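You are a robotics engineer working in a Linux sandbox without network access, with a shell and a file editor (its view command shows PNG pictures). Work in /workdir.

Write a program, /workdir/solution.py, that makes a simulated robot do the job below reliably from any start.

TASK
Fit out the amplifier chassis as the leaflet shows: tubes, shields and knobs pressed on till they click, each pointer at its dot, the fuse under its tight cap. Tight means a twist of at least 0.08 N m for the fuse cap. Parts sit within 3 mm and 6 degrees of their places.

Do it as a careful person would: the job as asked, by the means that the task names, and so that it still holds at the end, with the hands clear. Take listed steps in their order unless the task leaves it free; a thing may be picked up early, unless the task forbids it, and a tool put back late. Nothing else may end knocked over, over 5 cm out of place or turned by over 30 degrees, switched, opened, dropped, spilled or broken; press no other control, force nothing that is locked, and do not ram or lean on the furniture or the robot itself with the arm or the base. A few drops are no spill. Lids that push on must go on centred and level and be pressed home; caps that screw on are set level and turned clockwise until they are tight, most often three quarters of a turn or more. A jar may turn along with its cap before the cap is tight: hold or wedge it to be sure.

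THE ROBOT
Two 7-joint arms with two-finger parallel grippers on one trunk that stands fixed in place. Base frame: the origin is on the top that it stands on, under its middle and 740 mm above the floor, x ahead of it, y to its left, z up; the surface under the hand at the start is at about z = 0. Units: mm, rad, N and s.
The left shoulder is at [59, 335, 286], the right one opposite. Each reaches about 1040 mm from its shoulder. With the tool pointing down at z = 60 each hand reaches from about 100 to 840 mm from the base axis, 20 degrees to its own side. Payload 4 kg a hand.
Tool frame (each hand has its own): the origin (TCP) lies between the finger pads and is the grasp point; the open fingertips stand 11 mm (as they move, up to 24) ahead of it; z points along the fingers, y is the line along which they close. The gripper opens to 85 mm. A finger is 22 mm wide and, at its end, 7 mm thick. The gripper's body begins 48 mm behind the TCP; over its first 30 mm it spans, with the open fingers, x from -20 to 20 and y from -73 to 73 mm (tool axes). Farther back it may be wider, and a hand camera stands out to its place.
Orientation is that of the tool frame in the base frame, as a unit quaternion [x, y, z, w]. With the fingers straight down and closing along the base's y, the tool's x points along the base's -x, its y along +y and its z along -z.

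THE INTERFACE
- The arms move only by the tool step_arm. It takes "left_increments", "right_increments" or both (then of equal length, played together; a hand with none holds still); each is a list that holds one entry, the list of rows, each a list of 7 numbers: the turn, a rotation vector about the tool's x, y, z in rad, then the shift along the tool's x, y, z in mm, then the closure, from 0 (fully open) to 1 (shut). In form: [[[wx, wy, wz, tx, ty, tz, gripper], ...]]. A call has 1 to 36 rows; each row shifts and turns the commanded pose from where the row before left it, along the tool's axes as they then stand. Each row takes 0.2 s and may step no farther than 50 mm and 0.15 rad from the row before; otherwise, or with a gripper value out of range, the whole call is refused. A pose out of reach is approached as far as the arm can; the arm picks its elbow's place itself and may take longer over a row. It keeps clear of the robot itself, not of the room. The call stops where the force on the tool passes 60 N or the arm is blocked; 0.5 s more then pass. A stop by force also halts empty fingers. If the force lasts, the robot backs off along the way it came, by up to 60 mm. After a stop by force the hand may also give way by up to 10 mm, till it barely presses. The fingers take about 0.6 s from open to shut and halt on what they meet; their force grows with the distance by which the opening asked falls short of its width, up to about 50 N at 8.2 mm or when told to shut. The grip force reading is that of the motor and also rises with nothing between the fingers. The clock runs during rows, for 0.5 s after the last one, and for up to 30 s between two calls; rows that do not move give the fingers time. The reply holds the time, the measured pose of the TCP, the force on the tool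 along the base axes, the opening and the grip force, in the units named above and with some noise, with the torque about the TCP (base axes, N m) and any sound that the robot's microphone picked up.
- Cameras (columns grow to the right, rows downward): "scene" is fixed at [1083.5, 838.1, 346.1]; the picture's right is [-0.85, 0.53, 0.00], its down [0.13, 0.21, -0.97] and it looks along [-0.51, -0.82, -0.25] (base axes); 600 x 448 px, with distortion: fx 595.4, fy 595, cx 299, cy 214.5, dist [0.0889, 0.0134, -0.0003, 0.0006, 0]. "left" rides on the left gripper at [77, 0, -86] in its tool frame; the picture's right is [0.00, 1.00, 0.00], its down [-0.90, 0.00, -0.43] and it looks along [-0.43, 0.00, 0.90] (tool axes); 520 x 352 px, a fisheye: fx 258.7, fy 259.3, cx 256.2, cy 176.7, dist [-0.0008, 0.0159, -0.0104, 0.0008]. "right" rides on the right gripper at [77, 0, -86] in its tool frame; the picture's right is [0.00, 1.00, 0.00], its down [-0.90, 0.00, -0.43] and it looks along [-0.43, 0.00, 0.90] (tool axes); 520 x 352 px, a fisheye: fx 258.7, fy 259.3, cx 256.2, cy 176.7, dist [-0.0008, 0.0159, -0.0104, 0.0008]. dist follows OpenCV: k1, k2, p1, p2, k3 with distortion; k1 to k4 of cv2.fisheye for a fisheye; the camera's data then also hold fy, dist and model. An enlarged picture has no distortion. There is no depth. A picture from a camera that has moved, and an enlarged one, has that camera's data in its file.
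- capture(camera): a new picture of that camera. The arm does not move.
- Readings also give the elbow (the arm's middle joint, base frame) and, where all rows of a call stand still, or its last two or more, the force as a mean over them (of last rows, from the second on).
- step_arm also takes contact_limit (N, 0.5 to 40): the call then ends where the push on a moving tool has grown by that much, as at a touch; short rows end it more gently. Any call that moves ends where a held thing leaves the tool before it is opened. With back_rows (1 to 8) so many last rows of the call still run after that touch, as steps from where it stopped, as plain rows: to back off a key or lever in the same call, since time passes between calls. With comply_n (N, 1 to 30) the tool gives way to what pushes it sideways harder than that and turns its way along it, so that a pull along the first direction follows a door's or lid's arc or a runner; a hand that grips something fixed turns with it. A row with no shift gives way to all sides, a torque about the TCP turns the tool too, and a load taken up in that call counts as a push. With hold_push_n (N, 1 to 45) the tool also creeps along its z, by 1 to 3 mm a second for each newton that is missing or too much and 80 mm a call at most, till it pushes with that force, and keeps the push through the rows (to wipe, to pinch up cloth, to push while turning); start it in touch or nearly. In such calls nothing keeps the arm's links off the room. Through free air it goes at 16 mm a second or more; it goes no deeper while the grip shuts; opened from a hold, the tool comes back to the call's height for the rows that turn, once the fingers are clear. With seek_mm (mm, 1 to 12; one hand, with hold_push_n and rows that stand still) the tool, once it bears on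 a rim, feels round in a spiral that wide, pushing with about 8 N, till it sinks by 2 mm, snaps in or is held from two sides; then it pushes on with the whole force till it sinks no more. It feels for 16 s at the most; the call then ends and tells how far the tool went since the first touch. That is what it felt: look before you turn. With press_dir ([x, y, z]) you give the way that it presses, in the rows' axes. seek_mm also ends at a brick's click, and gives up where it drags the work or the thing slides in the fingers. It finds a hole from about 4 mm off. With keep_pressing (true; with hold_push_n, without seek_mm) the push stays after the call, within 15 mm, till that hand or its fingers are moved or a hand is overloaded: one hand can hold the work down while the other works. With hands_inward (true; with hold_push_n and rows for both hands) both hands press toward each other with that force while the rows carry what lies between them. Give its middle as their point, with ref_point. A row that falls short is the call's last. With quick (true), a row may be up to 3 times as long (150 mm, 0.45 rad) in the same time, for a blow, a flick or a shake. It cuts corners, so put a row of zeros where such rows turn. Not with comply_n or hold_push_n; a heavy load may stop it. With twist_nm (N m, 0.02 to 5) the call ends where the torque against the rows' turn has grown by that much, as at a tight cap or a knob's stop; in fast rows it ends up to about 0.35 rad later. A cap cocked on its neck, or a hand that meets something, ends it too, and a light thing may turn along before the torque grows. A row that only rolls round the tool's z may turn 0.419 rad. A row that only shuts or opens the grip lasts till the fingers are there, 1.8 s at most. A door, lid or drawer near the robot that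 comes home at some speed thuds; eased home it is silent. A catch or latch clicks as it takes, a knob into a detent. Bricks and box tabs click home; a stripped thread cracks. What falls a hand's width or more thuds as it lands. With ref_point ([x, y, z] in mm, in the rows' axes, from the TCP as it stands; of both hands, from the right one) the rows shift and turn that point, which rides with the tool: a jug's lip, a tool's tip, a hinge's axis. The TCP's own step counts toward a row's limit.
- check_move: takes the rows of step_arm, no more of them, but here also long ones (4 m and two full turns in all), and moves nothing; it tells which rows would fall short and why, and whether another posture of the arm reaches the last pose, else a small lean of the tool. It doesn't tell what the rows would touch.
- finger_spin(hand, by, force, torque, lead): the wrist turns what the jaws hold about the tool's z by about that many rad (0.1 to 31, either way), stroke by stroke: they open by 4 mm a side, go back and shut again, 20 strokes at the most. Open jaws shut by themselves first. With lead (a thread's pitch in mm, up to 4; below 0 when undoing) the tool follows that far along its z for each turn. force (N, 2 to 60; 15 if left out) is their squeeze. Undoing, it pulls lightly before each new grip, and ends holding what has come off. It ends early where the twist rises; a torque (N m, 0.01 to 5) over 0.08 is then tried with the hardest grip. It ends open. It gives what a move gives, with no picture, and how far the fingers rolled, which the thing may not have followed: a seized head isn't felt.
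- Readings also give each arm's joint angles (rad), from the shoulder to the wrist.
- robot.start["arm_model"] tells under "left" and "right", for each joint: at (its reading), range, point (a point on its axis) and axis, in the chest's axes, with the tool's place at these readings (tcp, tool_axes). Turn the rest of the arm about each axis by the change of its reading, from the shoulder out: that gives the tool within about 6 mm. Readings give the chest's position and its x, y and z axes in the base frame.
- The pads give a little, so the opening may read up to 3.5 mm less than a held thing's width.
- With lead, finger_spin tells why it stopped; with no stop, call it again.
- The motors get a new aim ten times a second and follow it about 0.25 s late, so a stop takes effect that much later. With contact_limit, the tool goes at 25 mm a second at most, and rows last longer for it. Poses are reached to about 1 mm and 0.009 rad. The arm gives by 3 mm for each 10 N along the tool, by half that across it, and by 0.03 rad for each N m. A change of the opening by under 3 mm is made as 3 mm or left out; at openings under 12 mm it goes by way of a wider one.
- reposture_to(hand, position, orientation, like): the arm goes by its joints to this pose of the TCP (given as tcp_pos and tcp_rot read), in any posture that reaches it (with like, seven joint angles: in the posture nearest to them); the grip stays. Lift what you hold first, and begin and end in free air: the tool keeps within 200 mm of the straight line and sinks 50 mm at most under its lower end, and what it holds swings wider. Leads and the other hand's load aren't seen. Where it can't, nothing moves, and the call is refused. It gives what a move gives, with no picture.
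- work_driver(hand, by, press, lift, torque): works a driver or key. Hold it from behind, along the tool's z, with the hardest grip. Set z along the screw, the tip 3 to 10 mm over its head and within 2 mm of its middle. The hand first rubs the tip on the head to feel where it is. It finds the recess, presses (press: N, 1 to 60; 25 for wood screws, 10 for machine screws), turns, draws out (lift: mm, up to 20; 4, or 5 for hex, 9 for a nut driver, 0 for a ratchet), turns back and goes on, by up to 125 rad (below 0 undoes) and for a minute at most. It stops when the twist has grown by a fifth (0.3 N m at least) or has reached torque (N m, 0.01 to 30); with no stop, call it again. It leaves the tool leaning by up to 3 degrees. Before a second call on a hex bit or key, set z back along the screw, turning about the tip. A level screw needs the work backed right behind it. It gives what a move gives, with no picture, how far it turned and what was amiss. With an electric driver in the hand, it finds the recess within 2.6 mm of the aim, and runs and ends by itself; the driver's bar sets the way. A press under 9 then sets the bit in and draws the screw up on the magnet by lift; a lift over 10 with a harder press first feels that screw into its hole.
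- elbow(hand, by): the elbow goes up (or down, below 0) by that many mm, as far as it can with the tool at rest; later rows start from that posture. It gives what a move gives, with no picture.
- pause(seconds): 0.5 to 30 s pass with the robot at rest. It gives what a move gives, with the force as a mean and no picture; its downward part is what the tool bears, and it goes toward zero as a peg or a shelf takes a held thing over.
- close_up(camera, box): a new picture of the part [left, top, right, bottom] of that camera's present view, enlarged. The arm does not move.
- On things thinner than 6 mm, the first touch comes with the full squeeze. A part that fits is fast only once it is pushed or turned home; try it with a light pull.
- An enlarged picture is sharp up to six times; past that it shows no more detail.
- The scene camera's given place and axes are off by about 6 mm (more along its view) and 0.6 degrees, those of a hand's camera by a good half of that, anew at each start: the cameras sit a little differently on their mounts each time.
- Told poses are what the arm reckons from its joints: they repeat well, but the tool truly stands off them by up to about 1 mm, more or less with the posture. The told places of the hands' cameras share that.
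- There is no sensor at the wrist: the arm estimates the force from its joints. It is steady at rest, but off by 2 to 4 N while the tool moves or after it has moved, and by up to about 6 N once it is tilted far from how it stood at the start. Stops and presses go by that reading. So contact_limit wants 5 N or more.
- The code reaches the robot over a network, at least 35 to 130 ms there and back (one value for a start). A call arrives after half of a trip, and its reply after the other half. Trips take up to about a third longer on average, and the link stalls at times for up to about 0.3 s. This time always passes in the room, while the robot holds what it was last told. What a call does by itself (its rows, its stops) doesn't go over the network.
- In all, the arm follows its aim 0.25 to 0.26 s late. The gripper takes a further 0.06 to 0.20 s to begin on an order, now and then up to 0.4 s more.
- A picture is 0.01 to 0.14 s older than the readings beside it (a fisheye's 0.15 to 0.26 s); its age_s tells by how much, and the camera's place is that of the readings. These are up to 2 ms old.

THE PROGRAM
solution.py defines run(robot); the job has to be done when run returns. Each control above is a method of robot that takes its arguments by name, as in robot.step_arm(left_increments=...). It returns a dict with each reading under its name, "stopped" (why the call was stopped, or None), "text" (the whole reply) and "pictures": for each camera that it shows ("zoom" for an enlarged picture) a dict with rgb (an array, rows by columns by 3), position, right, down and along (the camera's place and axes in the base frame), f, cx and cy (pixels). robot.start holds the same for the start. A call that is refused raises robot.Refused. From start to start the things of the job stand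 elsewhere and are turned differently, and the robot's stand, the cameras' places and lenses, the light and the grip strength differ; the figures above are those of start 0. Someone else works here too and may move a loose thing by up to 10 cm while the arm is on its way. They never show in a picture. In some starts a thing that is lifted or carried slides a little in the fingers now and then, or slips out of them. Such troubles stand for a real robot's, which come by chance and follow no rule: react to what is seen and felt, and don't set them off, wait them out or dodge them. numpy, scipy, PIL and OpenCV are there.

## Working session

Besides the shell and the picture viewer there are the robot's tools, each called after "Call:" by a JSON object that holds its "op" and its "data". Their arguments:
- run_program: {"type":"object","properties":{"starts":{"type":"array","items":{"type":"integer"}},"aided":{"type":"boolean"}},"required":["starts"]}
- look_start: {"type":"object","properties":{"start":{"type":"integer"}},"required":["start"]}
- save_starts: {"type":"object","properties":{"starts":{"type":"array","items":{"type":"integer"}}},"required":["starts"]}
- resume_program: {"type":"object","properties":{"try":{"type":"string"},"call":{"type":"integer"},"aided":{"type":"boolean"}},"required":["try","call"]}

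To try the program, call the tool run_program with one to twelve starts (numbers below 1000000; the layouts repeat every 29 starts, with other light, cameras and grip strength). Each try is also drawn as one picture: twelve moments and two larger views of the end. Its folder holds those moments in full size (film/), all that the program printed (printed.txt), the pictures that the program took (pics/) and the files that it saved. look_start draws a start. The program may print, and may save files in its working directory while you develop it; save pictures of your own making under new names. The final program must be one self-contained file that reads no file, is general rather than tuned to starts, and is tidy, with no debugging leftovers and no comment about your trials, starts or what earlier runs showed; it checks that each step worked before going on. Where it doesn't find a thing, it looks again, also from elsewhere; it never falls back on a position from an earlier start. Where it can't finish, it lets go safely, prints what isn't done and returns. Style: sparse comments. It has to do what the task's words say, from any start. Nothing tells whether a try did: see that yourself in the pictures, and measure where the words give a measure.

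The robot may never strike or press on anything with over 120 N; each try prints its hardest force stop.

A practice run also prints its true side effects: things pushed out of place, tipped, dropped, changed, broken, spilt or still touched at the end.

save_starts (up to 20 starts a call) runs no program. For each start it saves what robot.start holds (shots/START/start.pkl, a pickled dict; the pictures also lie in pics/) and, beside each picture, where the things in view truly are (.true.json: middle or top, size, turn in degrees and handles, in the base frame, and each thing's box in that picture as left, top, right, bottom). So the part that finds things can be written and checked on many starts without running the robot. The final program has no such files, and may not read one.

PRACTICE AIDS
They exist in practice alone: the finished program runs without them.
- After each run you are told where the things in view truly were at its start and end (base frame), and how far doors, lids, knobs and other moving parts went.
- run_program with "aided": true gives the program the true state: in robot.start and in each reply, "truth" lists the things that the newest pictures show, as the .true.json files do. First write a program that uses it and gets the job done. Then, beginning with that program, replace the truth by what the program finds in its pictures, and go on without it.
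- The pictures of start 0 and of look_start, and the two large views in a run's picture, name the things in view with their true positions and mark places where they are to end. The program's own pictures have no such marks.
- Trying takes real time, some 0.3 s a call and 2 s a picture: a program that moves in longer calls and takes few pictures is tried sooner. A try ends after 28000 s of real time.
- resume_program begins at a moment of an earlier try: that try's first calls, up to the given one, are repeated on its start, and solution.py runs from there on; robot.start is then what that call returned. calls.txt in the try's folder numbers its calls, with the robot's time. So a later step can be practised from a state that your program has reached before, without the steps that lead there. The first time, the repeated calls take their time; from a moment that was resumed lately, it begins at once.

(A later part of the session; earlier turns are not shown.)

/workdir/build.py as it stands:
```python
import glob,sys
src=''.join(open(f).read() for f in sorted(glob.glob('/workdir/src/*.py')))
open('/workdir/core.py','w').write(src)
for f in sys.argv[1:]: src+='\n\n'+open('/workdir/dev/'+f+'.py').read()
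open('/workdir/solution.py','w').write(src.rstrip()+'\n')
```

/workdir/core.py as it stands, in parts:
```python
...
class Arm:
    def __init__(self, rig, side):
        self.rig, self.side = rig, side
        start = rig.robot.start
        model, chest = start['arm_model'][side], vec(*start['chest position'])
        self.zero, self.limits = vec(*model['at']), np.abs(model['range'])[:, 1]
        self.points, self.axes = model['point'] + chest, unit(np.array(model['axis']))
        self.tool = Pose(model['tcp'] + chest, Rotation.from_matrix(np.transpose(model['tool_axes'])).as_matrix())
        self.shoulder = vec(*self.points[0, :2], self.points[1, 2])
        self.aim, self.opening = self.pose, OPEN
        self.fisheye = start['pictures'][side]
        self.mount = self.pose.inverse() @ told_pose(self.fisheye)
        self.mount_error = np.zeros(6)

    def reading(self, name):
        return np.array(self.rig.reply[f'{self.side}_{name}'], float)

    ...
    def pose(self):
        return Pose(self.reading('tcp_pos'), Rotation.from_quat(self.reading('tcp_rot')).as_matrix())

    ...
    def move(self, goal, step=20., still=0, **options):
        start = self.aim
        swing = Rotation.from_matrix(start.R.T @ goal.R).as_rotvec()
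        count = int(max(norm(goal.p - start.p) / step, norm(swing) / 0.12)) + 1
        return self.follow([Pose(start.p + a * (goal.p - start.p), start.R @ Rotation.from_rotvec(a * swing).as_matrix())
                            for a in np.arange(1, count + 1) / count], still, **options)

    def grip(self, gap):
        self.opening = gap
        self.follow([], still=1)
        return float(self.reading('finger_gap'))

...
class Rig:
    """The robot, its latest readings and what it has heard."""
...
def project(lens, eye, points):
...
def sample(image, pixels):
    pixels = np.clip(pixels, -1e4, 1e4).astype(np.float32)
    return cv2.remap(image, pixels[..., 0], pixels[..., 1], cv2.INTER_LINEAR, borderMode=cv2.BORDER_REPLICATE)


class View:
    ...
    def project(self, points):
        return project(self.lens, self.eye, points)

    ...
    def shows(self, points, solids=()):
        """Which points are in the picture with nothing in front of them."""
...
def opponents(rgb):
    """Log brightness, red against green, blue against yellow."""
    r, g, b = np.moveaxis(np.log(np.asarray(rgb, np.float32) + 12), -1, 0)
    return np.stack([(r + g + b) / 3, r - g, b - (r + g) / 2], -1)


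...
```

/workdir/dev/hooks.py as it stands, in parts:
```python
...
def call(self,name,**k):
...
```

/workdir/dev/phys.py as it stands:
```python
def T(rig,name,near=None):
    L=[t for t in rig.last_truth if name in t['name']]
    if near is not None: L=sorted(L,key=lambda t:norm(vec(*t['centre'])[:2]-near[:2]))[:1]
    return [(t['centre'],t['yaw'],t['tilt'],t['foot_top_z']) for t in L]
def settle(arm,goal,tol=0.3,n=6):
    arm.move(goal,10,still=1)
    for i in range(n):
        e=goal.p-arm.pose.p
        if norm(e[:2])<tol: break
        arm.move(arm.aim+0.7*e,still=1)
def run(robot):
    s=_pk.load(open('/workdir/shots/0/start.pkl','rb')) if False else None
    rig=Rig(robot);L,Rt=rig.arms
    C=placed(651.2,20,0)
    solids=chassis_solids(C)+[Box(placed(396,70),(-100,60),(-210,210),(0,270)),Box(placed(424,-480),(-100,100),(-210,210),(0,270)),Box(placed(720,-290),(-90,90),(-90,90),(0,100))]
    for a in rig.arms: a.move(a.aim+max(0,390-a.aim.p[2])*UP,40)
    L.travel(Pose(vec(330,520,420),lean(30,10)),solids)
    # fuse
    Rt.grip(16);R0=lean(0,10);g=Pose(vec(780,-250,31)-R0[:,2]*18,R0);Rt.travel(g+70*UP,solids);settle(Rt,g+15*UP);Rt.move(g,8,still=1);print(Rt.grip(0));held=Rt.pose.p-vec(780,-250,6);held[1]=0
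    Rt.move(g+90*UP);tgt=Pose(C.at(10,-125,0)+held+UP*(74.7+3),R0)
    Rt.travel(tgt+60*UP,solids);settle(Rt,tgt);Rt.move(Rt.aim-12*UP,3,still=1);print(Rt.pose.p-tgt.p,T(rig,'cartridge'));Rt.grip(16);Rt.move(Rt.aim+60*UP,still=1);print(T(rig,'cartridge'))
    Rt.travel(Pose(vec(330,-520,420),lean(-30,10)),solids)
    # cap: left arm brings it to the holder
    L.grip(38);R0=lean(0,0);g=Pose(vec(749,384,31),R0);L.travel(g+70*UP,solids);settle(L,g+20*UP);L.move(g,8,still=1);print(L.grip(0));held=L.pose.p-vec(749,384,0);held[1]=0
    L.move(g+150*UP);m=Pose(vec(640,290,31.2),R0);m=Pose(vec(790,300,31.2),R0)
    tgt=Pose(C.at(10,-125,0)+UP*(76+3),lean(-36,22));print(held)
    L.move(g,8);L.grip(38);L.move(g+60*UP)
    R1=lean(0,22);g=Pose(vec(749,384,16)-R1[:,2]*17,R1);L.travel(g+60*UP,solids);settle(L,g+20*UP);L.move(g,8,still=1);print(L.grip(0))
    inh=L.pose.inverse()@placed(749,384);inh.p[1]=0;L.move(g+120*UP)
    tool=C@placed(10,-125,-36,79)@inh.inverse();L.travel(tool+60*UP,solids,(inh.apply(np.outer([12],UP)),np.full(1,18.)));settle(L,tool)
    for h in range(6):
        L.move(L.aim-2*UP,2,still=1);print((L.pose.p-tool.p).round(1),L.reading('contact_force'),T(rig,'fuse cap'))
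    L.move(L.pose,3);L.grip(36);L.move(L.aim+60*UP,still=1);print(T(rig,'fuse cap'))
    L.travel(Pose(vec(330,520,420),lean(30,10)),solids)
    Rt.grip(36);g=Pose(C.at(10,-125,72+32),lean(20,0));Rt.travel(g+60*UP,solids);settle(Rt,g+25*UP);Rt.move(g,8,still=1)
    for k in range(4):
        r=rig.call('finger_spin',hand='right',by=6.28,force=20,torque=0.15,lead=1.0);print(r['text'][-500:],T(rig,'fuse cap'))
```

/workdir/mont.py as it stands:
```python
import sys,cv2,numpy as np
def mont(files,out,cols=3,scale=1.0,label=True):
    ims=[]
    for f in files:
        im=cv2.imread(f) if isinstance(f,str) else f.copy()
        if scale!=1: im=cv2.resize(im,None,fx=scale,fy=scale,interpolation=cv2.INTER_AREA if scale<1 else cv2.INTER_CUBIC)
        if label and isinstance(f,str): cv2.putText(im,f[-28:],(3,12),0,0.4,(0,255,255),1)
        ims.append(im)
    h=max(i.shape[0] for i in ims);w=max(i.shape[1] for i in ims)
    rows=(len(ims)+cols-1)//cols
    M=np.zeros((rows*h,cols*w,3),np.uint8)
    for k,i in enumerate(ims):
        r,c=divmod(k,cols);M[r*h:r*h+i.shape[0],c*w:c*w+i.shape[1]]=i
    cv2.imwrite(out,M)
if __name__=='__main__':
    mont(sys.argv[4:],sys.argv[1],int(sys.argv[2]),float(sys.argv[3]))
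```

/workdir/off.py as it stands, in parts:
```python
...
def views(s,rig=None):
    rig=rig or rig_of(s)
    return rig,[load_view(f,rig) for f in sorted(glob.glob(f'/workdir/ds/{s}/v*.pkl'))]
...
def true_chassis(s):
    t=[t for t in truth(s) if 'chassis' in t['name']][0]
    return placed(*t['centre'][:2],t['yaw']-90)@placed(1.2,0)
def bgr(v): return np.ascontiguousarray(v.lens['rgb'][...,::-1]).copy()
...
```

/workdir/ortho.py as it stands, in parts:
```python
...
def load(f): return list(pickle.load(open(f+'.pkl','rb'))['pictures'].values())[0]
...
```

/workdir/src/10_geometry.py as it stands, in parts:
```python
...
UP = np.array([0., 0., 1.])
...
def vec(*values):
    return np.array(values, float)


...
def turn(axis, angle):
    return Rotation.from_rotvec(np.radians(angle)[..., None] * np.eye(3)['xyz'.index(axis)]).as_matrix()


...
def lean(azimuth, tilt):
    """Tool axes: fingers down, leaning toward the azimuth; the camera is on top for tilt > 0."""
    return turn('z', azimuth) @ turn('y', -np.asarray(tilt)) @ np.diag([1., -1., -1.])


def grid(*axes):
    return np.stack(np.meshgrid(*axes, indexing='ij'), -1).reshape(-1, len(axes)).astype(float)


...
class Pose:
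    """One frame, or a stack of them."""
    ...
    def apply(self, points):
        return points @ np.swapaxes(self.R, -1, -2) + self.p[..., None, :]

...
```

Call:
{"op": "run_program", "data": {"starts": [0], "aided": true}}

```text
start 0: the program ran to its end; ended at 119 s after 57 calls; force stops 0; side effects: amp fuse cap is still touched; picture: runs/018_start0/film.png
truly, at the start (base frame, mm): amplifier chassis middle [650.0, 20.0, 58.0], turned 90.0 degrees; cartridge fuse middle [780.0, -250.0, 22.0], turned 94.0 degrees; rectifier tube middle [676.0, -287.0, 48.0], turned 94.0 degrees; power tube middle [598.0, -337.0, 16.0], turned 10.0 degrees; power tube middle [528.0, -212.0, 16.0], turned -38.0 degrees; preamp tube middle [634.0, -436.0, 11.0], turned -4.0 degrees; preamp tube middle [740.0, -282.0, 41.0], turned 94.0 degrees; preamp tube middle [737.0, -224.0, 41.0], turned 94.0 degrees; tube shield middle [598.0, 308.0, 15.0], turned 10.0 degrees; tube shield middle [480.0, 364.0, 15.0], turned 76.0 degrees; tube shield middle [619.0, 379.0, 15.0], turned 113.0 degrees; fuse cap middle [749.0, 384.0, 12.0], turned 29.0 degrees; red pointer knob middle [671.0, 302.0, 9.0], turned 108.0 degrees; black pointer knob middle [725.0, 329.0, 9.0], turned 171.0 degrees; black pointer knob middle [517.0, 433.0, 9.0], turned 12.0 degrees; cream pointer knob middle [658.0, 241.0, 9.0], turned -25.0 degrees
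truly, at the end (base frame, mm): amplifier chassis middle [650.0, 20.0, 58.0], turned 90.0 degrees; rectifier tube middle [676.0, -287.0, 48.0], turned 94.0 degrees; power tube middle [598.0, -337.0, 16.0], turned 10.0 degrees; power tube middle [528.0, -212.0, 16.0], turned -38.0 degrees; preamp tube middle [634.0, -436.0, 11.0], turned -4.0 degrees; preamp tube middle [740.0, -282.0, 41.0], turned 94.0 degrees; preamp tube middle [736.0, -224.0, 41.0], turned 94.0 degrees; tube shield middle [598.0, 308.0, 15.0], turned 10.0 degrees; tube shield middle [480.0, 364.0, 15.0], turned 76.0 degrees; tube shield middle [619.0, 379.0, 15.0], turned 113.0 degrees; fuse cap middle [662.0, -105.0, 84.0], turned -12.0 degrees; red pointer knob middle [671.0, 302.0, 9.0], turned 108.0 degrees; black pointer knob middle [725.0, 329.0, 9.0], turned 171.0 degrees; black pointer knob middle [517.0, 433.0, 9.0], turned 12.0 degrees; cream pointer knob middle [658.0, 241.0, 9.0], turned -25.0 degrees; tube block middle [720.0, -284.0, 10.0], turned 94.0 degrees
 shut on nothing']
: [661.1, -104.2, 120.2]
right_tcp_rot: [0.991, 0.132, 0.001, -0.002]
right_contact_force: [0.0, -1.1, 0.3]
right_mean force: [-0.12, -1.27, 0.76]
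right_moment: [0.15, -0.06, 0.05]
right_finger_gap: 0.0
right_grasp_force: 39.3
right_joint angles: [0.358, 0.955, 0.003, 0.937, -0.005, 1.248, -0.087]
right_elbow: [384.1, -214.8, 529.0]
chest position: [-0.1, 0.1, 285.7]
chest axes: [[1.0, 0.0, 0.0], [0.0, 1.0, 0.0], [0.0, 0.0, 1.0]]
fingers rolled: 0.017
strokes: 1
stopped: the grip shut on nothing [([662.0, -105.0, 84.0], -12.0, 0, [72.0, 96.0])]
  call 55 ['fingers rolled: 0.0', 'strokes: 0', 'stopped: the grip shut on nothing']
_pos: [661.1, -104.2, 120.2]
right_tcp_rot: [0.991, 0.132, 0.001, -0.002]
right_contact_force: [0.0, -1.2, 0.0]
right_mean force: [0.08, -1.2, 0.04]
right_moment: [0.15, -0.07, 0.05]
right_finger_gap: 0.0
right_grasp_force: 39.6
right_joint angles: [0.358, 0.955, 0.003, 0.939, -0.005, 1.248, -0.087]
right_elbow: [383.0, -214.9, 528.9]
chest position: [-0.1, 0.1, 285.7]
chest axes: [[1.0, 0.0, 0.0], [0.0, 1.0, 0.0], [0.0, 0.0, 1.0]]
fingers rolled: 0.0
strokes: 0
stopped: the grip shut on nothing [([662.0, -105.0, 84.0], -12.0, 0, [72.0, 96.0])]
  call 56 ['fingers rolled: 0.0', 'strokes: 0', 'stopped: the jaws are shut, and hold nothing']
04.2, 120.2]
right_tcp_rot: [0.991, 0.132, 0.001, -0.002]
right_contact_force: [-0.1, -1.3, -0.1]
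right_mean force: [-0.05, -1.24, -0.04]
right_moment: [0.17, -0.07, 0.07]
right_finger_gap: 0.0
right_grasp_force: 40.1
right_joint angles: [0.358, 0.955, 0.003, 0.939, -0.005, 1.248, -0.087]
right_elbow: [383.0, -214.9, 528.9]
chest position: [-0.1, 0.1, 285.7]
chest axes: [[1.0, 0.0, 0.0], [0.0, 1.0, 0.0], [0.0, 0.0, 1.0]]
fingers rolled: 0.0
strokes: 0
stopped: the jaws are shut, and hold nothing [([662.0, -105.0, 84.0], -12.0, 0, [72.0, 96.0])]
  call 57 ['fingers rolled: 0.0', 'strokes: 0', 'stopped: the jaws are shut, and hold nothing']
104.2, 120.2]
right_tcp_rot: [0.991, 0.132, 0.001, -0.002]
right_contact_force: [0.0, -1.2, -0.1]
right_mean force: [-0.04, -1.24, -0.03]
right_moment: [0.15, -0.06, 0.07]
right_finger_gap: 0.0
right_grasp_force: 40.2
right_joint angles: [0.358, 0.955, 0.003, 0.939, -0.005, 1.248, -0.087]
right_elbow: [383.0, -214.9, 528.9]
chest position: [-0.1, 0.1, 285.7]
chest axes: [[1.0, 0.0, 0.0], [0.0, 1.0, 0.0], [0.0, 0.0, 1.0]]
fingers rolled: 0.0
strokes: 0
stopped: the jaws are shut, and hold nothing [([662.0, -105.0, 84.0], -12.0, 0, [72.0, 96.0])]
```

```bash
cd /workdir && head -22 runs/018_start0/printed.txt | cut -c1-260; sed -n '/^4[0-9] /p;/^5[0-4] /p' runs/018_start0/moves.txt | cut -c1-150
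```

```text
6.5
[  0.4  -0.1 -12.6] [([662.0, -105.0, 81.0], 94.0, 0, [65.0, 97.0])]
[([662.0, -105.0, 71.0], 110.0, 0, [55.0, 87.0])]
25.9
[-0.7  0.  30.7]
25.9
[-0.1 -0.1 -2.5] [-1.6  0.4 -1.3] [([661.0, -106.0, 89.0], -7.0, 0, [76.0, 101.0])]
[ 0.1 -0.3 -3. ] [-1.7  0.5  0.4] [([661.0, -106.0, 88.0], -7.0, 0, [76.0, 100.0])]
[-0.1 -0.2 -3. ] [-1.   0.   2.4] [([661.0, -106.0, 88.0], -7.0, 0, [76.0, 100.0])]
[ 0.1 -0.1 -3.1] [-1.7  0.6  4.9] [([661.0, -106.0, 88.0], -7.0, 0, [76.0, 100.0])]
[ 0.1 -0.1 -3.1] [-2.9  1.4  7.3] [([661.0, -106.0, 88.0], -7.0, 0, [76.0, 100.0])]
[ 0.2 -0.1 -3.1] [-4.   2.1  9.6] [([662.0, -106.0, 88.0], -7.0, 1, [76.0, 100.0])]
[([658.0, -102.0, 85.0], -5.0, 23, [67.0, 103.0])]
  call 54 ['fingers rolled: 0.017', 'strokes: 1', 'stopped: the grip shut on nothing']
: [661.1, -104.2, 120.2]
right_tcp_rot: [0.991, 0.132, 0.001, -0.002]
right_contact_force: [0.0, -1.1, 0.3]
right_mean force: [-0.12, -1.27, 0.76]
right_moment: [0.15, -0.06, 0.05]
right_finger_gap: 0.0
right_grasp_force: 39.3
right_joint angles: [0.358, 0.955, 0.003, 0.937, -0.005, 1.248, -0.087]
40 step l 78.7 [655.7, -101.3, 107.8] e [-0.1, -0.2, 3.0] F [-1.0, 0.0, 2.4] Mz -0.0 gap 25.9 q [0.6, 0.9, -0.0, 1.1, 0.0, 0.7, -0.0]  
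41 step l 79.8 [655.9, -101.2, 107.7] e [0.1, -0.1, 4.9] F [-1.7, 0.6, 4.9] Mz -0.0 gap 25.9 q [0.6, 0.9, -0.0, 1.1, 0.0, 0.7, -0.0]  
42 step l 81.0 [655.9, -101.2, 107.7] e [0.1, -0.1, 6.9] F [-2.9, 1.4, 7.3] Mz -0.0 gap 25.9 q [0.6, 0.9, -0.0, 1.1, 0.0, 0.7, -0.0]  
43 step l 82.1 [656.0, -101.2, 107.7] e [0.2, -0.1, 8.9] F [-4.0, 2.1, 9.6] Mz 0.01 gap 25.9 q [0.6, 0.9, -0.0, 1.1, 0.0, 0.7, -0.0]  
44 step l 83.3 [655.8, -100.7, 106.9] e [-0.2, 0.5, -0.8] F [2.6, -1.2, -3.4] Mz 0.03 gap 25.9 q [0.6, 0.9, -0.0, 1.1, 0.0, 0.7, -0.0]  
45 step l 84.2 [655.4, -100.6, 107.4] e [-0.6, 0.6, -0.3] F [0.0, -0.4, -2.3] Mz -0.05 gap 35.5 q [0.6, 0.9, -0.0, 1.1, 0.0, 0.7, -0.0]  
46 step l 85.6 [655.5, -100.7, 167.3] e [-0.5, 0.5, -0.4] F [-0.6, 1.7, -1.8] Mz 0.2 gap 35.5 q [0.6, 0.9, -0.0, 1.0, 0.0, 0.8, -0.0]  
47 repo l 88.1 [616.9, 329.2, 335.8] e [-0.3, 0.2, 0.7] F [0.7, -0.1, -2.1] Mz -0.09 gap 35.5 q [0.0, 0.4, 0.0, 1.3, -0.0, 1.1, 0.1] ('dq', 0.03) 
48 repo l 90.3 [329.0, 519.9, 420.0] e [-1.0, -0.1, 0.0] F [-0.3, 0.4, -0.7] Mz -0.03 gap 35.5 q [-0.6, -0.1, 0.0, 1.6, -0.0, 1.5, 0.1] ('dq', 0.03) 
49 step r 91.5 [330.4, -520.0, 420.3] e [0.4, 0.0, 0.3] F [2.3, 0.5, -0.8] Mz 0.08 gap 36.0 q [-0.6, -0.1, 0.0, 1.6, -0.0, 1.5, 0.1]  
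50 repo r 94.8 [661.3, -104.5, 164.3] e [0.1, 0.5, 0.3] F [0.7, 0.1, -0.6] Mz -0.06 gap 36.0 q [0.4, 0.9, -0.0, 0.9, 0.0, 1.4, -0.0] ('dq', 0.02) 
51 step r 96.4 [660.8, -104.9, 128.8] e [-0.4, 0.1, -0.2] F [1.5, -1.1, 2.1] Mz 0.02 gap 36.0 q [0.4, 0.9, -0.0, 0.9, 0.0, 1.3, -0.0]  
52 step r 97.3 [661.0, -104.9, 129.2] e [-0.5, 0.2, 0.1] F [1.4, -1.1, 2.1] Mz 0.02 gap 36.0 q [0.4, 0.9, -0.0, 0.9, 0.0, 1.3, -0.0]  
53 step r 98.9 [662.5, -101.6, 111.2] e [1.3, 3.4, 7.2] F [1.2, 1.2, 8.1] Mz 0.02 gap 36.4 q [0.3, 1.0, -0.0, 1.0, 0.0, 1.2, -0.0]  
54 fing r 113.8 [661.1, -104.2, 120.2] e [-0.1, 0.8, 16.2] F [0.0, -1.1, 0.3] Mz -0.05 gap 0.0 q [0.4, 1.0, 0.0, 0.9, -0.0, 1.2, -0.1]  ['fingers roll
```

```bash
cd /workdir
python3 - <<'E'
import pickle,numpy as np
s=pickle.load(open('/workdir/shots/0/start.pkl','rb'))
def tl(x):
    if isinstance(x,dict): return {k:tl(v) for k,v in x.items()}
    return np.asarray(x).tolist()
m=tl(s['arm_model'])
h=open('/workdir/dev/hooks.py').read()
h+=f'''
_MODEL={m!r}
_init=Rig.__init__
def init(self,robot):
    self.last_truth=robot.start.get('truth')
    if 'arm_model' not in robot.start:
        st=dict(robot.pause(seconds=0.5));st['arm_model']=_MODEL
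        st['pictures']={{s:robot.capture(camera=s)['pictures'][s] for s in('left','right')}}
        robot.start=st;self.resumed=True
    _init(self,robot)
    if hasattr(self,'resumed'):
        for a in self.arms: a.opening=0. if a.reading('grasp_force')>20 else float(min(85,a.reading('finger_gap')))
Rig.__init__=init
'''
open('/workdir/dev/hooks.py','w').write(h)
s=open('/workdir/dev/phys.py').read()
s=s[:s.index('def run')]+'''def run(robot):
    rig=Rig(robot);L,Rt=rig.arms
    Rt.move(Rt.aim+20*UP);Rt.grip(36);g=Pose(vec(661.5,-105,72+32),lean(20,0));settle(Rt,g+25*UP);Rt.move(g,8,still=1)
    for k in range(5):
        r=rig.call('finger_spin',hand='right',by=3.14,force=20,torque=0.15,lead=1.0);print(r['right_tcp_pos'],r['right_moment'],r['right_contact_force'],T(rig,'fuse cap'))
'''
open('/workdir/dev/phys.py','w').write(s)
E
python3 build.py hooks phys
```

```text
(no output)
```

Call:
{"op": "resume_program", "data": {"try": "018_start0", "call": 57, "aided": true}}

```text
start 0: the program crashed; ended at 119 s after 0 calls; force stops 0; side effects: amp fuse cap is still touched; picture: runs/019_start0/film.png
truly, at the start (base frame, mm): amplifier chassis middle [650.0, 20.0, 58.0], turned 90.0 degrees; cartridge fuse middle [780.0, -250.0, 22.0], turned 94.0 degrees; rectifier tube middle [676.0, -287.0, 48.0], turned 94.0 degrees; power tube middle [598.0, -337.0, 16.0], turned 10.0 degrees; power tube middle [528.0, -212.0, 16.0], turned -38.0 degrees; preamp tube middle [634.0, -436.0, 11.0], turned -4.0 degrees; preamp tube middle [740.0, -282.0, 41.0], turned 94.0 degrees; preamp tube middle [737.0, -224.0, 41.0], turned 94.0 degrees; tube shield middle [598.0, 308.0, 15.0], turned 10.0 degrees; tube shield middle [480.0, 364.0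, 15.0], turned 76.0 degrees; tube shield middle [619.0, 379.0, 15.0], turned 113.0 degrees; fuse cap middle [749.0, 384.0, 12.0], turned 29.0 degrees; red pointer knob middle [671.0, 302.0, 9.0], turned 108.0 degrees; black pointer knob middle [725.0, 329.0, 9.0], turned 171.0 degrees; black pointer knob middle [517.0, 433.0, 9.0], turned 12.0 degrees; cream pointer knob middle [658.0, 241.0, 9.0], turned -25.0 degrees
truly, at the end (base frame, mm): amplifier chassis middle [650.0, 20.0, 58.0], turned 90.0 degrees; rectifier tube middle [676.0, -287.0, 48.0], turned 94.0 degrees; power tube middle [598.0, -337.0, 16.0], turned 10.0 degrees; power tube middle [528.0, -212.0, 16.0], turned -38.0 degrees; preamp tube middle [634.0, -436.0, 11.0], turned -4.0 degrees; preamp tube middle [740.0, -282.0, 41.0], turned 94.0 degrees; preamp tube middle [736.0, -224.0, 41.0], turned 94.0 degrees; tube shield middle [598.0, 308.0, 15.0], turned 10.0 degrees; tube shield middle [480.0, 364.0, 15.0], turned 76.0 degrees; tube shield middle [619.0, 379.0, 15.0], turned 113.0 degrees; fuse cap middle [662.0, -105.0, 84.0], turned -12.0 degrees; red pointer knob middle [671.0, 302.0, 9.0], turned 108.0 degrees; black pointer knob middle [725.0, 329.0, 9.0], turned 171.0 degrees; black pointer knob middle [517.0, 433.0, 9.0], turned 12.0 degrees; cream pointer knob middle [658.0, 241.0, 9.0], turned -25.0 degrees; tube block middle [720.0, -284.0, 10.0], turned 94.0 degrees
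Traceback (most recent call last):
  File "solution.py", line 656, in run
    rig=Rig(robot);L,Rt=rig.arms
  File "solution.py", line 639, in init
    _init(self,robot)
    ~~~~~^^^^^^^^^^^^
  File "solution.py", line 349, in __init__
    self.arms = [Arm(self, 'left'), Arm(self, 'right')]
                 ~~~^^^^^^^^^^^^^^
  File "solution.py", line 174, in __init__
    self.fisheye = start['pictures'][side]
                   ~~~~~~~~~~~~~~~~~^^^^^^
KeyError: 'left'
```

```bash
cd /workdir && python3 - <<'E'
h=open('/workdir/dev/hooks.py').read()
h=h.replace("if 'arm_model' not in robot.start:","if robot.start['time']>0:")
open('/workdir/dev/hooks.py','w').write(h)
E
python3 build.py hooks phys
```

```text
(no output)
```

Call:
{"op": "resume_program", "data": {"try": "018_start0", "call": 57, "aided": true}}

```text
start 0: the program ran to its end; ended at 214 s after 18 calls; force stops 0; side effects: none; picture: runs/020_start0/film.png
truly, at the start (base frame, mm): amplifier chassis middle [650.0, 20.0, 58.0], turned 90.0 degrees; cartridge fuse middle [780.0, -250.0, 22.0], turned 94.0 degrees; rectifier tube middle [676.0, -287.0, 48.0], turned 94.0 degrees; power tube middle [598.0, -337.0, 16.0], turned 10.0 degrees; power tube middle [528.0, -212.0, 16.0], turned -38.0 degrees; preamp tube middle [634.0, -436.0, 11.0], turned -4.0 degrees; preamp tube middle [740.0, -282.0, 41.0], turned 94.0 degrees; preamp tube middle [737.0, -224.0, 41.0], turned 94.0 degrees; tube shield middle [598.0, 308.0, 15.0], turned 10.0 degrees; tube shield middle [480.0, 364.0, 15.0], turned 76.0 degrees; tube shield middle [619.0, 379.0, 15.0], turned 113.0 degrees; fuse cap middle [749.0, 384.0, 12.0], turned 29.0 degrees; red pointer knob middle [671.0,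 302.0, 9.0], turned 108.0 degrees; black pointer knob middle [725.0, 329.0, 9.0], turned 171.0 degrees; black pointer knob middle [517.0, 433.0, 9.0], turned 12.0 degrees; cream pointer knob middle [658.0, 241.0, 9.0], turned -25.0 degrees
truly, at the end (base frame, mm): amplifier chassis middle [650.0, 20.0, 58.0], turned 90.0 degrees; rectifier tube middle [676.0, -287.0, 48.0], turned 94.0 degrees; power tube middle [598.0, -337.0, 16.0], turned 10.0 degrees; power tube middle [528.0, -212.0, 16.0], turned -38.0 degrees; preamp tube middle [634.0, -436.0, 11.0], turned -4.0 degrees; preamp tube middle [740.0, -282.0, 41.0], turned 94.0 degrees; preamp tube middle [736.0, -224.0, 41.0], turned 94.0 degrees; tube shield middle [598.0, 308.0, 15.0], turned 10.0 degrees; tube shield middle [480.0, 364.0, 15.0], turned 76.0 degrees; tube shield middle [619.0, 379.0, 15.0], turned 113.0 degrees; fuse cap middle [662.0, -105.0, 82.0], turned 168.0 degrees; red pointer knob middle [671.0, 302.0, 9.0], turned 108.0 degrees; black pointer knob middle [725.0, 329.0, 9.0], turned 171.0 degrees; black pointer knob middle [517.0, 433.0, 9.0], turned 12.0 degrees; cream pointer knob middle [658.0, 241.0, 9.0], turned -25.0 degrees; tube block middle [720.0, -284.0, 10.0], turned 94.0 degrees
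  call 11 ['fingers rolled: 3.142', 'strokes: 2']
[661.8, -105.4, 103.4] [0.27, 0.26, 0.13] [2.4, -1.5, 1.4] [([662.0, -105.0, 84.0], 168.0, 0, [72.0, 96.0])]
  call 12 ['fingers rolled: 3.142', 'strokes: 2']
[661.7, -105.5, 103.3] [0.12, 0.12, -0.04] [0.7, -0.7, 0.6] [([662.0, -105.0, 83.0], -12.0, 0, [71.0, 95.0])]
  call 13 ['fingers rolled: 3.142', 'strokes: 2']
[661.5, -105.3, 102.7] [0.17, 0.43, 0.07] [2.9, -1.1, -0.9] [([662.0, -105.0, 83.0], 168.0, 0, [71.0, 95.0])]
  call 14 ['fingers rolled: 3.142', 'strokes: 2']
[661.4, -105.3, 102.5] [0.12, 0.04, 0.12] [0.7, -1.2, 0.1] [([662.0, -105.0, 82.0], -12.0, 0, [70.0, 94.0])]
  call 15 ['fingers rolled: 3.142', 'strokes: 2']
[662.4, -105.1, 101.7] [-0.03, 0.23, 0.02] [2.3, 1.0, 2.3] [([662.0, -105.0, 82.0], 168.0, 0, [70.0, 94.0])]
```

```bash
cd /workdir && python3 - <<'E'
s=open('/workdir/dev/phys.py').read()
s=s[:s.index('def run')]+'''def run(robot):
    rig=Rig(robot);L,Rt=rig.arms
    for k in range(8):
        r=rig.call('finger_spin',hand='right',by=3.14,force=20,torque=0.15,lead=0.8);print(r['right_tcp_pos'],r['right_moment'],r['right_contact_force'],T(rig,'fuse cap'))
        if 'stopped' in r['text']: break
    print(r['text'][-400:])
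    Rt.aim=Rt.pose
    for rep in range(2):
        Rt.grip(0)
        for k in range(6):
            Rt.move(Rt.aim@Pose(np.zeros(3),turn('z',3.)),still=2);print(k,round(float(Rt.pose.yaw),2),round(float(Rt.aim.yaw),2),Rt.reading('moment'),T(rig,'fuse cap'))
            if abs(Rt.reading('moment')[2])>0.3: break
        Rt.grip(36);print(Rt.reading('moment'))
'''
open('/workdir/dev/phys.py','w').write(s)
E
python3 build.py hooks phys; tail -2 runs/020_start0/calls.txt
```

```text
74 195.3 s finger_spin
75 213.7 s finger_spin
```

Call:
{"op": "resume_program", "data": {"try": "020_start0", "call": 75, "aided": true}}

```text
start 0: the program ran to its end; ended at 253 s after 15 calls; force stops 0; side effects: none; picture: runs/021_start0/film.png
truly, at the start (base frame, mm): amplifier chassis middle [650.0, 20.0, 58.0], turned 90.0 degrees; cartridge fuse middle [780.0, -250.0, 22.0], turned 94.0 degrees; rectifier tube middle [676.0, -287.0, 48.0], turned 94.0 degrees; power tube middle [598.0, -337.0, 16.0], turned 10.0 degrees; power tube middle [528.0, -212.0, 16.0], turned -38.0 degrees; preamp tube middle [634.0, -436.0, 11.0], turned -4.0 degrees; preamp tube middle [740.0, -282.0, 41.0], turned 94.0 degrees; preamp tube middle [737.0, -224.0, 41.0], turned 94.0 degrees; tube shield middle [598.0, 308.0, 15.0], turned 10.0 degrees; tube shield middle [480.0, 364.0, 15.0], turned 76.0 degrees; tube shield middle [619.0, 379.0, 15.0], turned 113.0 degrees; fuse cap middle [749.0, 384.0, 12.0], turned 29.0 degrees; red pointer knob middle [671.0, 302.0, 9.0], turned 108.0 degrees; black pointer knob middle [725.0, 329.0, 9.0], turned 171.0 degrees; black pointer knob middle [517.0, 433.0, 9.0], turned 12.0 degrees; cream pointer knob middle [658.0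, 241.0, 9.0], turned -25.0 degrees
truly, at the end (base frame, mm): amplifier chassis middle [650.0, 20.0, 58.0], turned 90.0 degrees; rectifier tube middle [676.0, -287.0, 48.0], turned 94.0 degrees; power tube middle [598.0, -337.0, 16.0], turned 10.0 degrees; power tube middle [528.0, -212.0, 16.0], turned -38.0 degrees; preamp tube middle [634.0, -436.0, 11.0], turned -4.0 degrees; preamp tube middle [740.0, -282.0, 41.0], turned 94.0 degrees; preamp tube middle [736.0, -224.0, 41.0], turned 94.0 degrees; tube shield middle [598.0, 308.0, 15.0], turned 10.0 degrees; tube shield middle [480.0, 364.0, 15.0], turned 76.0 degrees; tube shield middle [619.0, 379.0, 15.0], turned 113.0 degrees; fuse cap middle [662.0, -105.0, 81.0], turned -13.0 degrees; red pointer knob middle [671.0, 302.0, 9.0], turned 108.0 degrees; black pointer knob middle [725.0, 329.0, 9.0], turned 171.0 degrees; black pointer knob middle [517.0, 433.0, 9.0], turned 12.0 degrees; cream pointer knob middle [658.0, 241.0, 9.0], turned -25.0 degrees; tube block middle [720.0, -284.0, 10.0], turned 94.0 degrees
  call 1 ['fingers rolled: 2.496', 'strokes: 3', 'stopped: the twist at the wrist rose to the torque asked for']
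[661.7, -105.4, 101.0] [-0.27, 0.09, 0.05] [0.7, 1.7, 1.0] [([662.0, -105.0, 81.0], -11.0, 0, [69.0, 93.0])]
ce: [0.8, 1.68, 1.02]
right_moment: [-0.27, 0.09, 0.05]
right_finger_gap: 38.9
right_grasp_force: 0.0
right_joint angles: [0.508, 0.984, 0.38, 0.974, -0.335, 1.23, -1.955]
right_elbow: [370.0, -164.1, 516.1]
chest position: [-0.1, 0.1, 285.7]
chest axes: [[1.0, 0.0, 0.0], [0.0, 1.0, 0.0], [0.0, 0.0, 1.0]]
fingers rolled: 2.496
strokes: 3
stopped: the twist at the wrist rose to the torque asked for
0 -104.38 -104.93 [-0.02  0.17  0.18] [([662.0, -105.0, 81.0], -13.0, 0, [69.0, 93.0])]
1 -106.99 -107.93 [0.1  0.37 0.3 ] [([662.0, -105.0, 81.0], -13.0, 0, [69.0, 93.0])]
2 -110.36 -110.93 [0.3  0.26 0.29] [([662.0, -105.0, 81.0], -13.0, 0, [69.0, 93.0])]
3 -113.57 -113.93 [0.48 0.13 0.08] [([662.0, -105.0, 81.0], -13.0, 0, [69.0, 93.0])]
4 -116.24 -116.93 [0.22 0.03 0.29] [([662.0, -105.0, 81.0], -13.0, 0, [69.0, 93.0])]
5 -118.82 -119.93 [0.15 0.24 0.48] [([662.0, -105.0, 81.0], -13.0, 0, [69.0, 93.0])]
[ 0.11 -0.05  0.09]
0 -121.59 -122.93 [0.2  0.   0.68] [([662.0, -105.0, 81.0], -13.0, 0, [69.0, 93.0])]
[ 0.11 -0.02  0.1 ]
```

```bash
cd /workdir
cat > t4.py <<'E'
from off import *
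errs=pickle.load(open('errs.pkl','rb'))
ims=[]
for s in (1,3,21,5):
    rig,V=views(s);C=true_chassis(s)
    for n in (8,10):
        v=V[n-1];o=opponents(v.image)
        P=C.apply(grid(np.arange(-100,100,10),np.r_[np.arange(-470,-380,10),np.arange(200,400,10)],[0]));P=P[v.shows(P)]
        ref=np.median(sample(o,v.project(P)[None])[0],0);print(s,n,ref)
        d=o-ref
        row=[cv2.resize(bgr(v),(390,264 if v.image.shape[0]<400 else 390))]
        for k,sc in((0,1.),(1,.2),(2,.25)):
            row.append(cv2.resize(cv2.applyColorMap(np.clip(128+127*d[...,k]/sc,0,255).astype(np.uint8),cv2.COLORMAP_TWILIGHT_SHIFTED),row[0].shape[1::-1]))
        ims.append(np.hstack(row))
cv2.imwrite('v/m.png',np.vstack(ims[:6]))
E
python3 t4.py
```

```text
1 8 [ 5.09  0.09 -0.31]
1 10 [ 4.64  0.09 -0.32]
3 8 [ 4.98  0.06 -0.29]
3 10 [ 4.32  0.07 -0.3 ]
21 8 [ 4.51  0.08 -0.3 ]
21 10 [ 4.34  0.06 -0.25]
5 8 [ 4.82 -0.01 -0.16]
5 10 [ 4.54  0.   -0.15]
```

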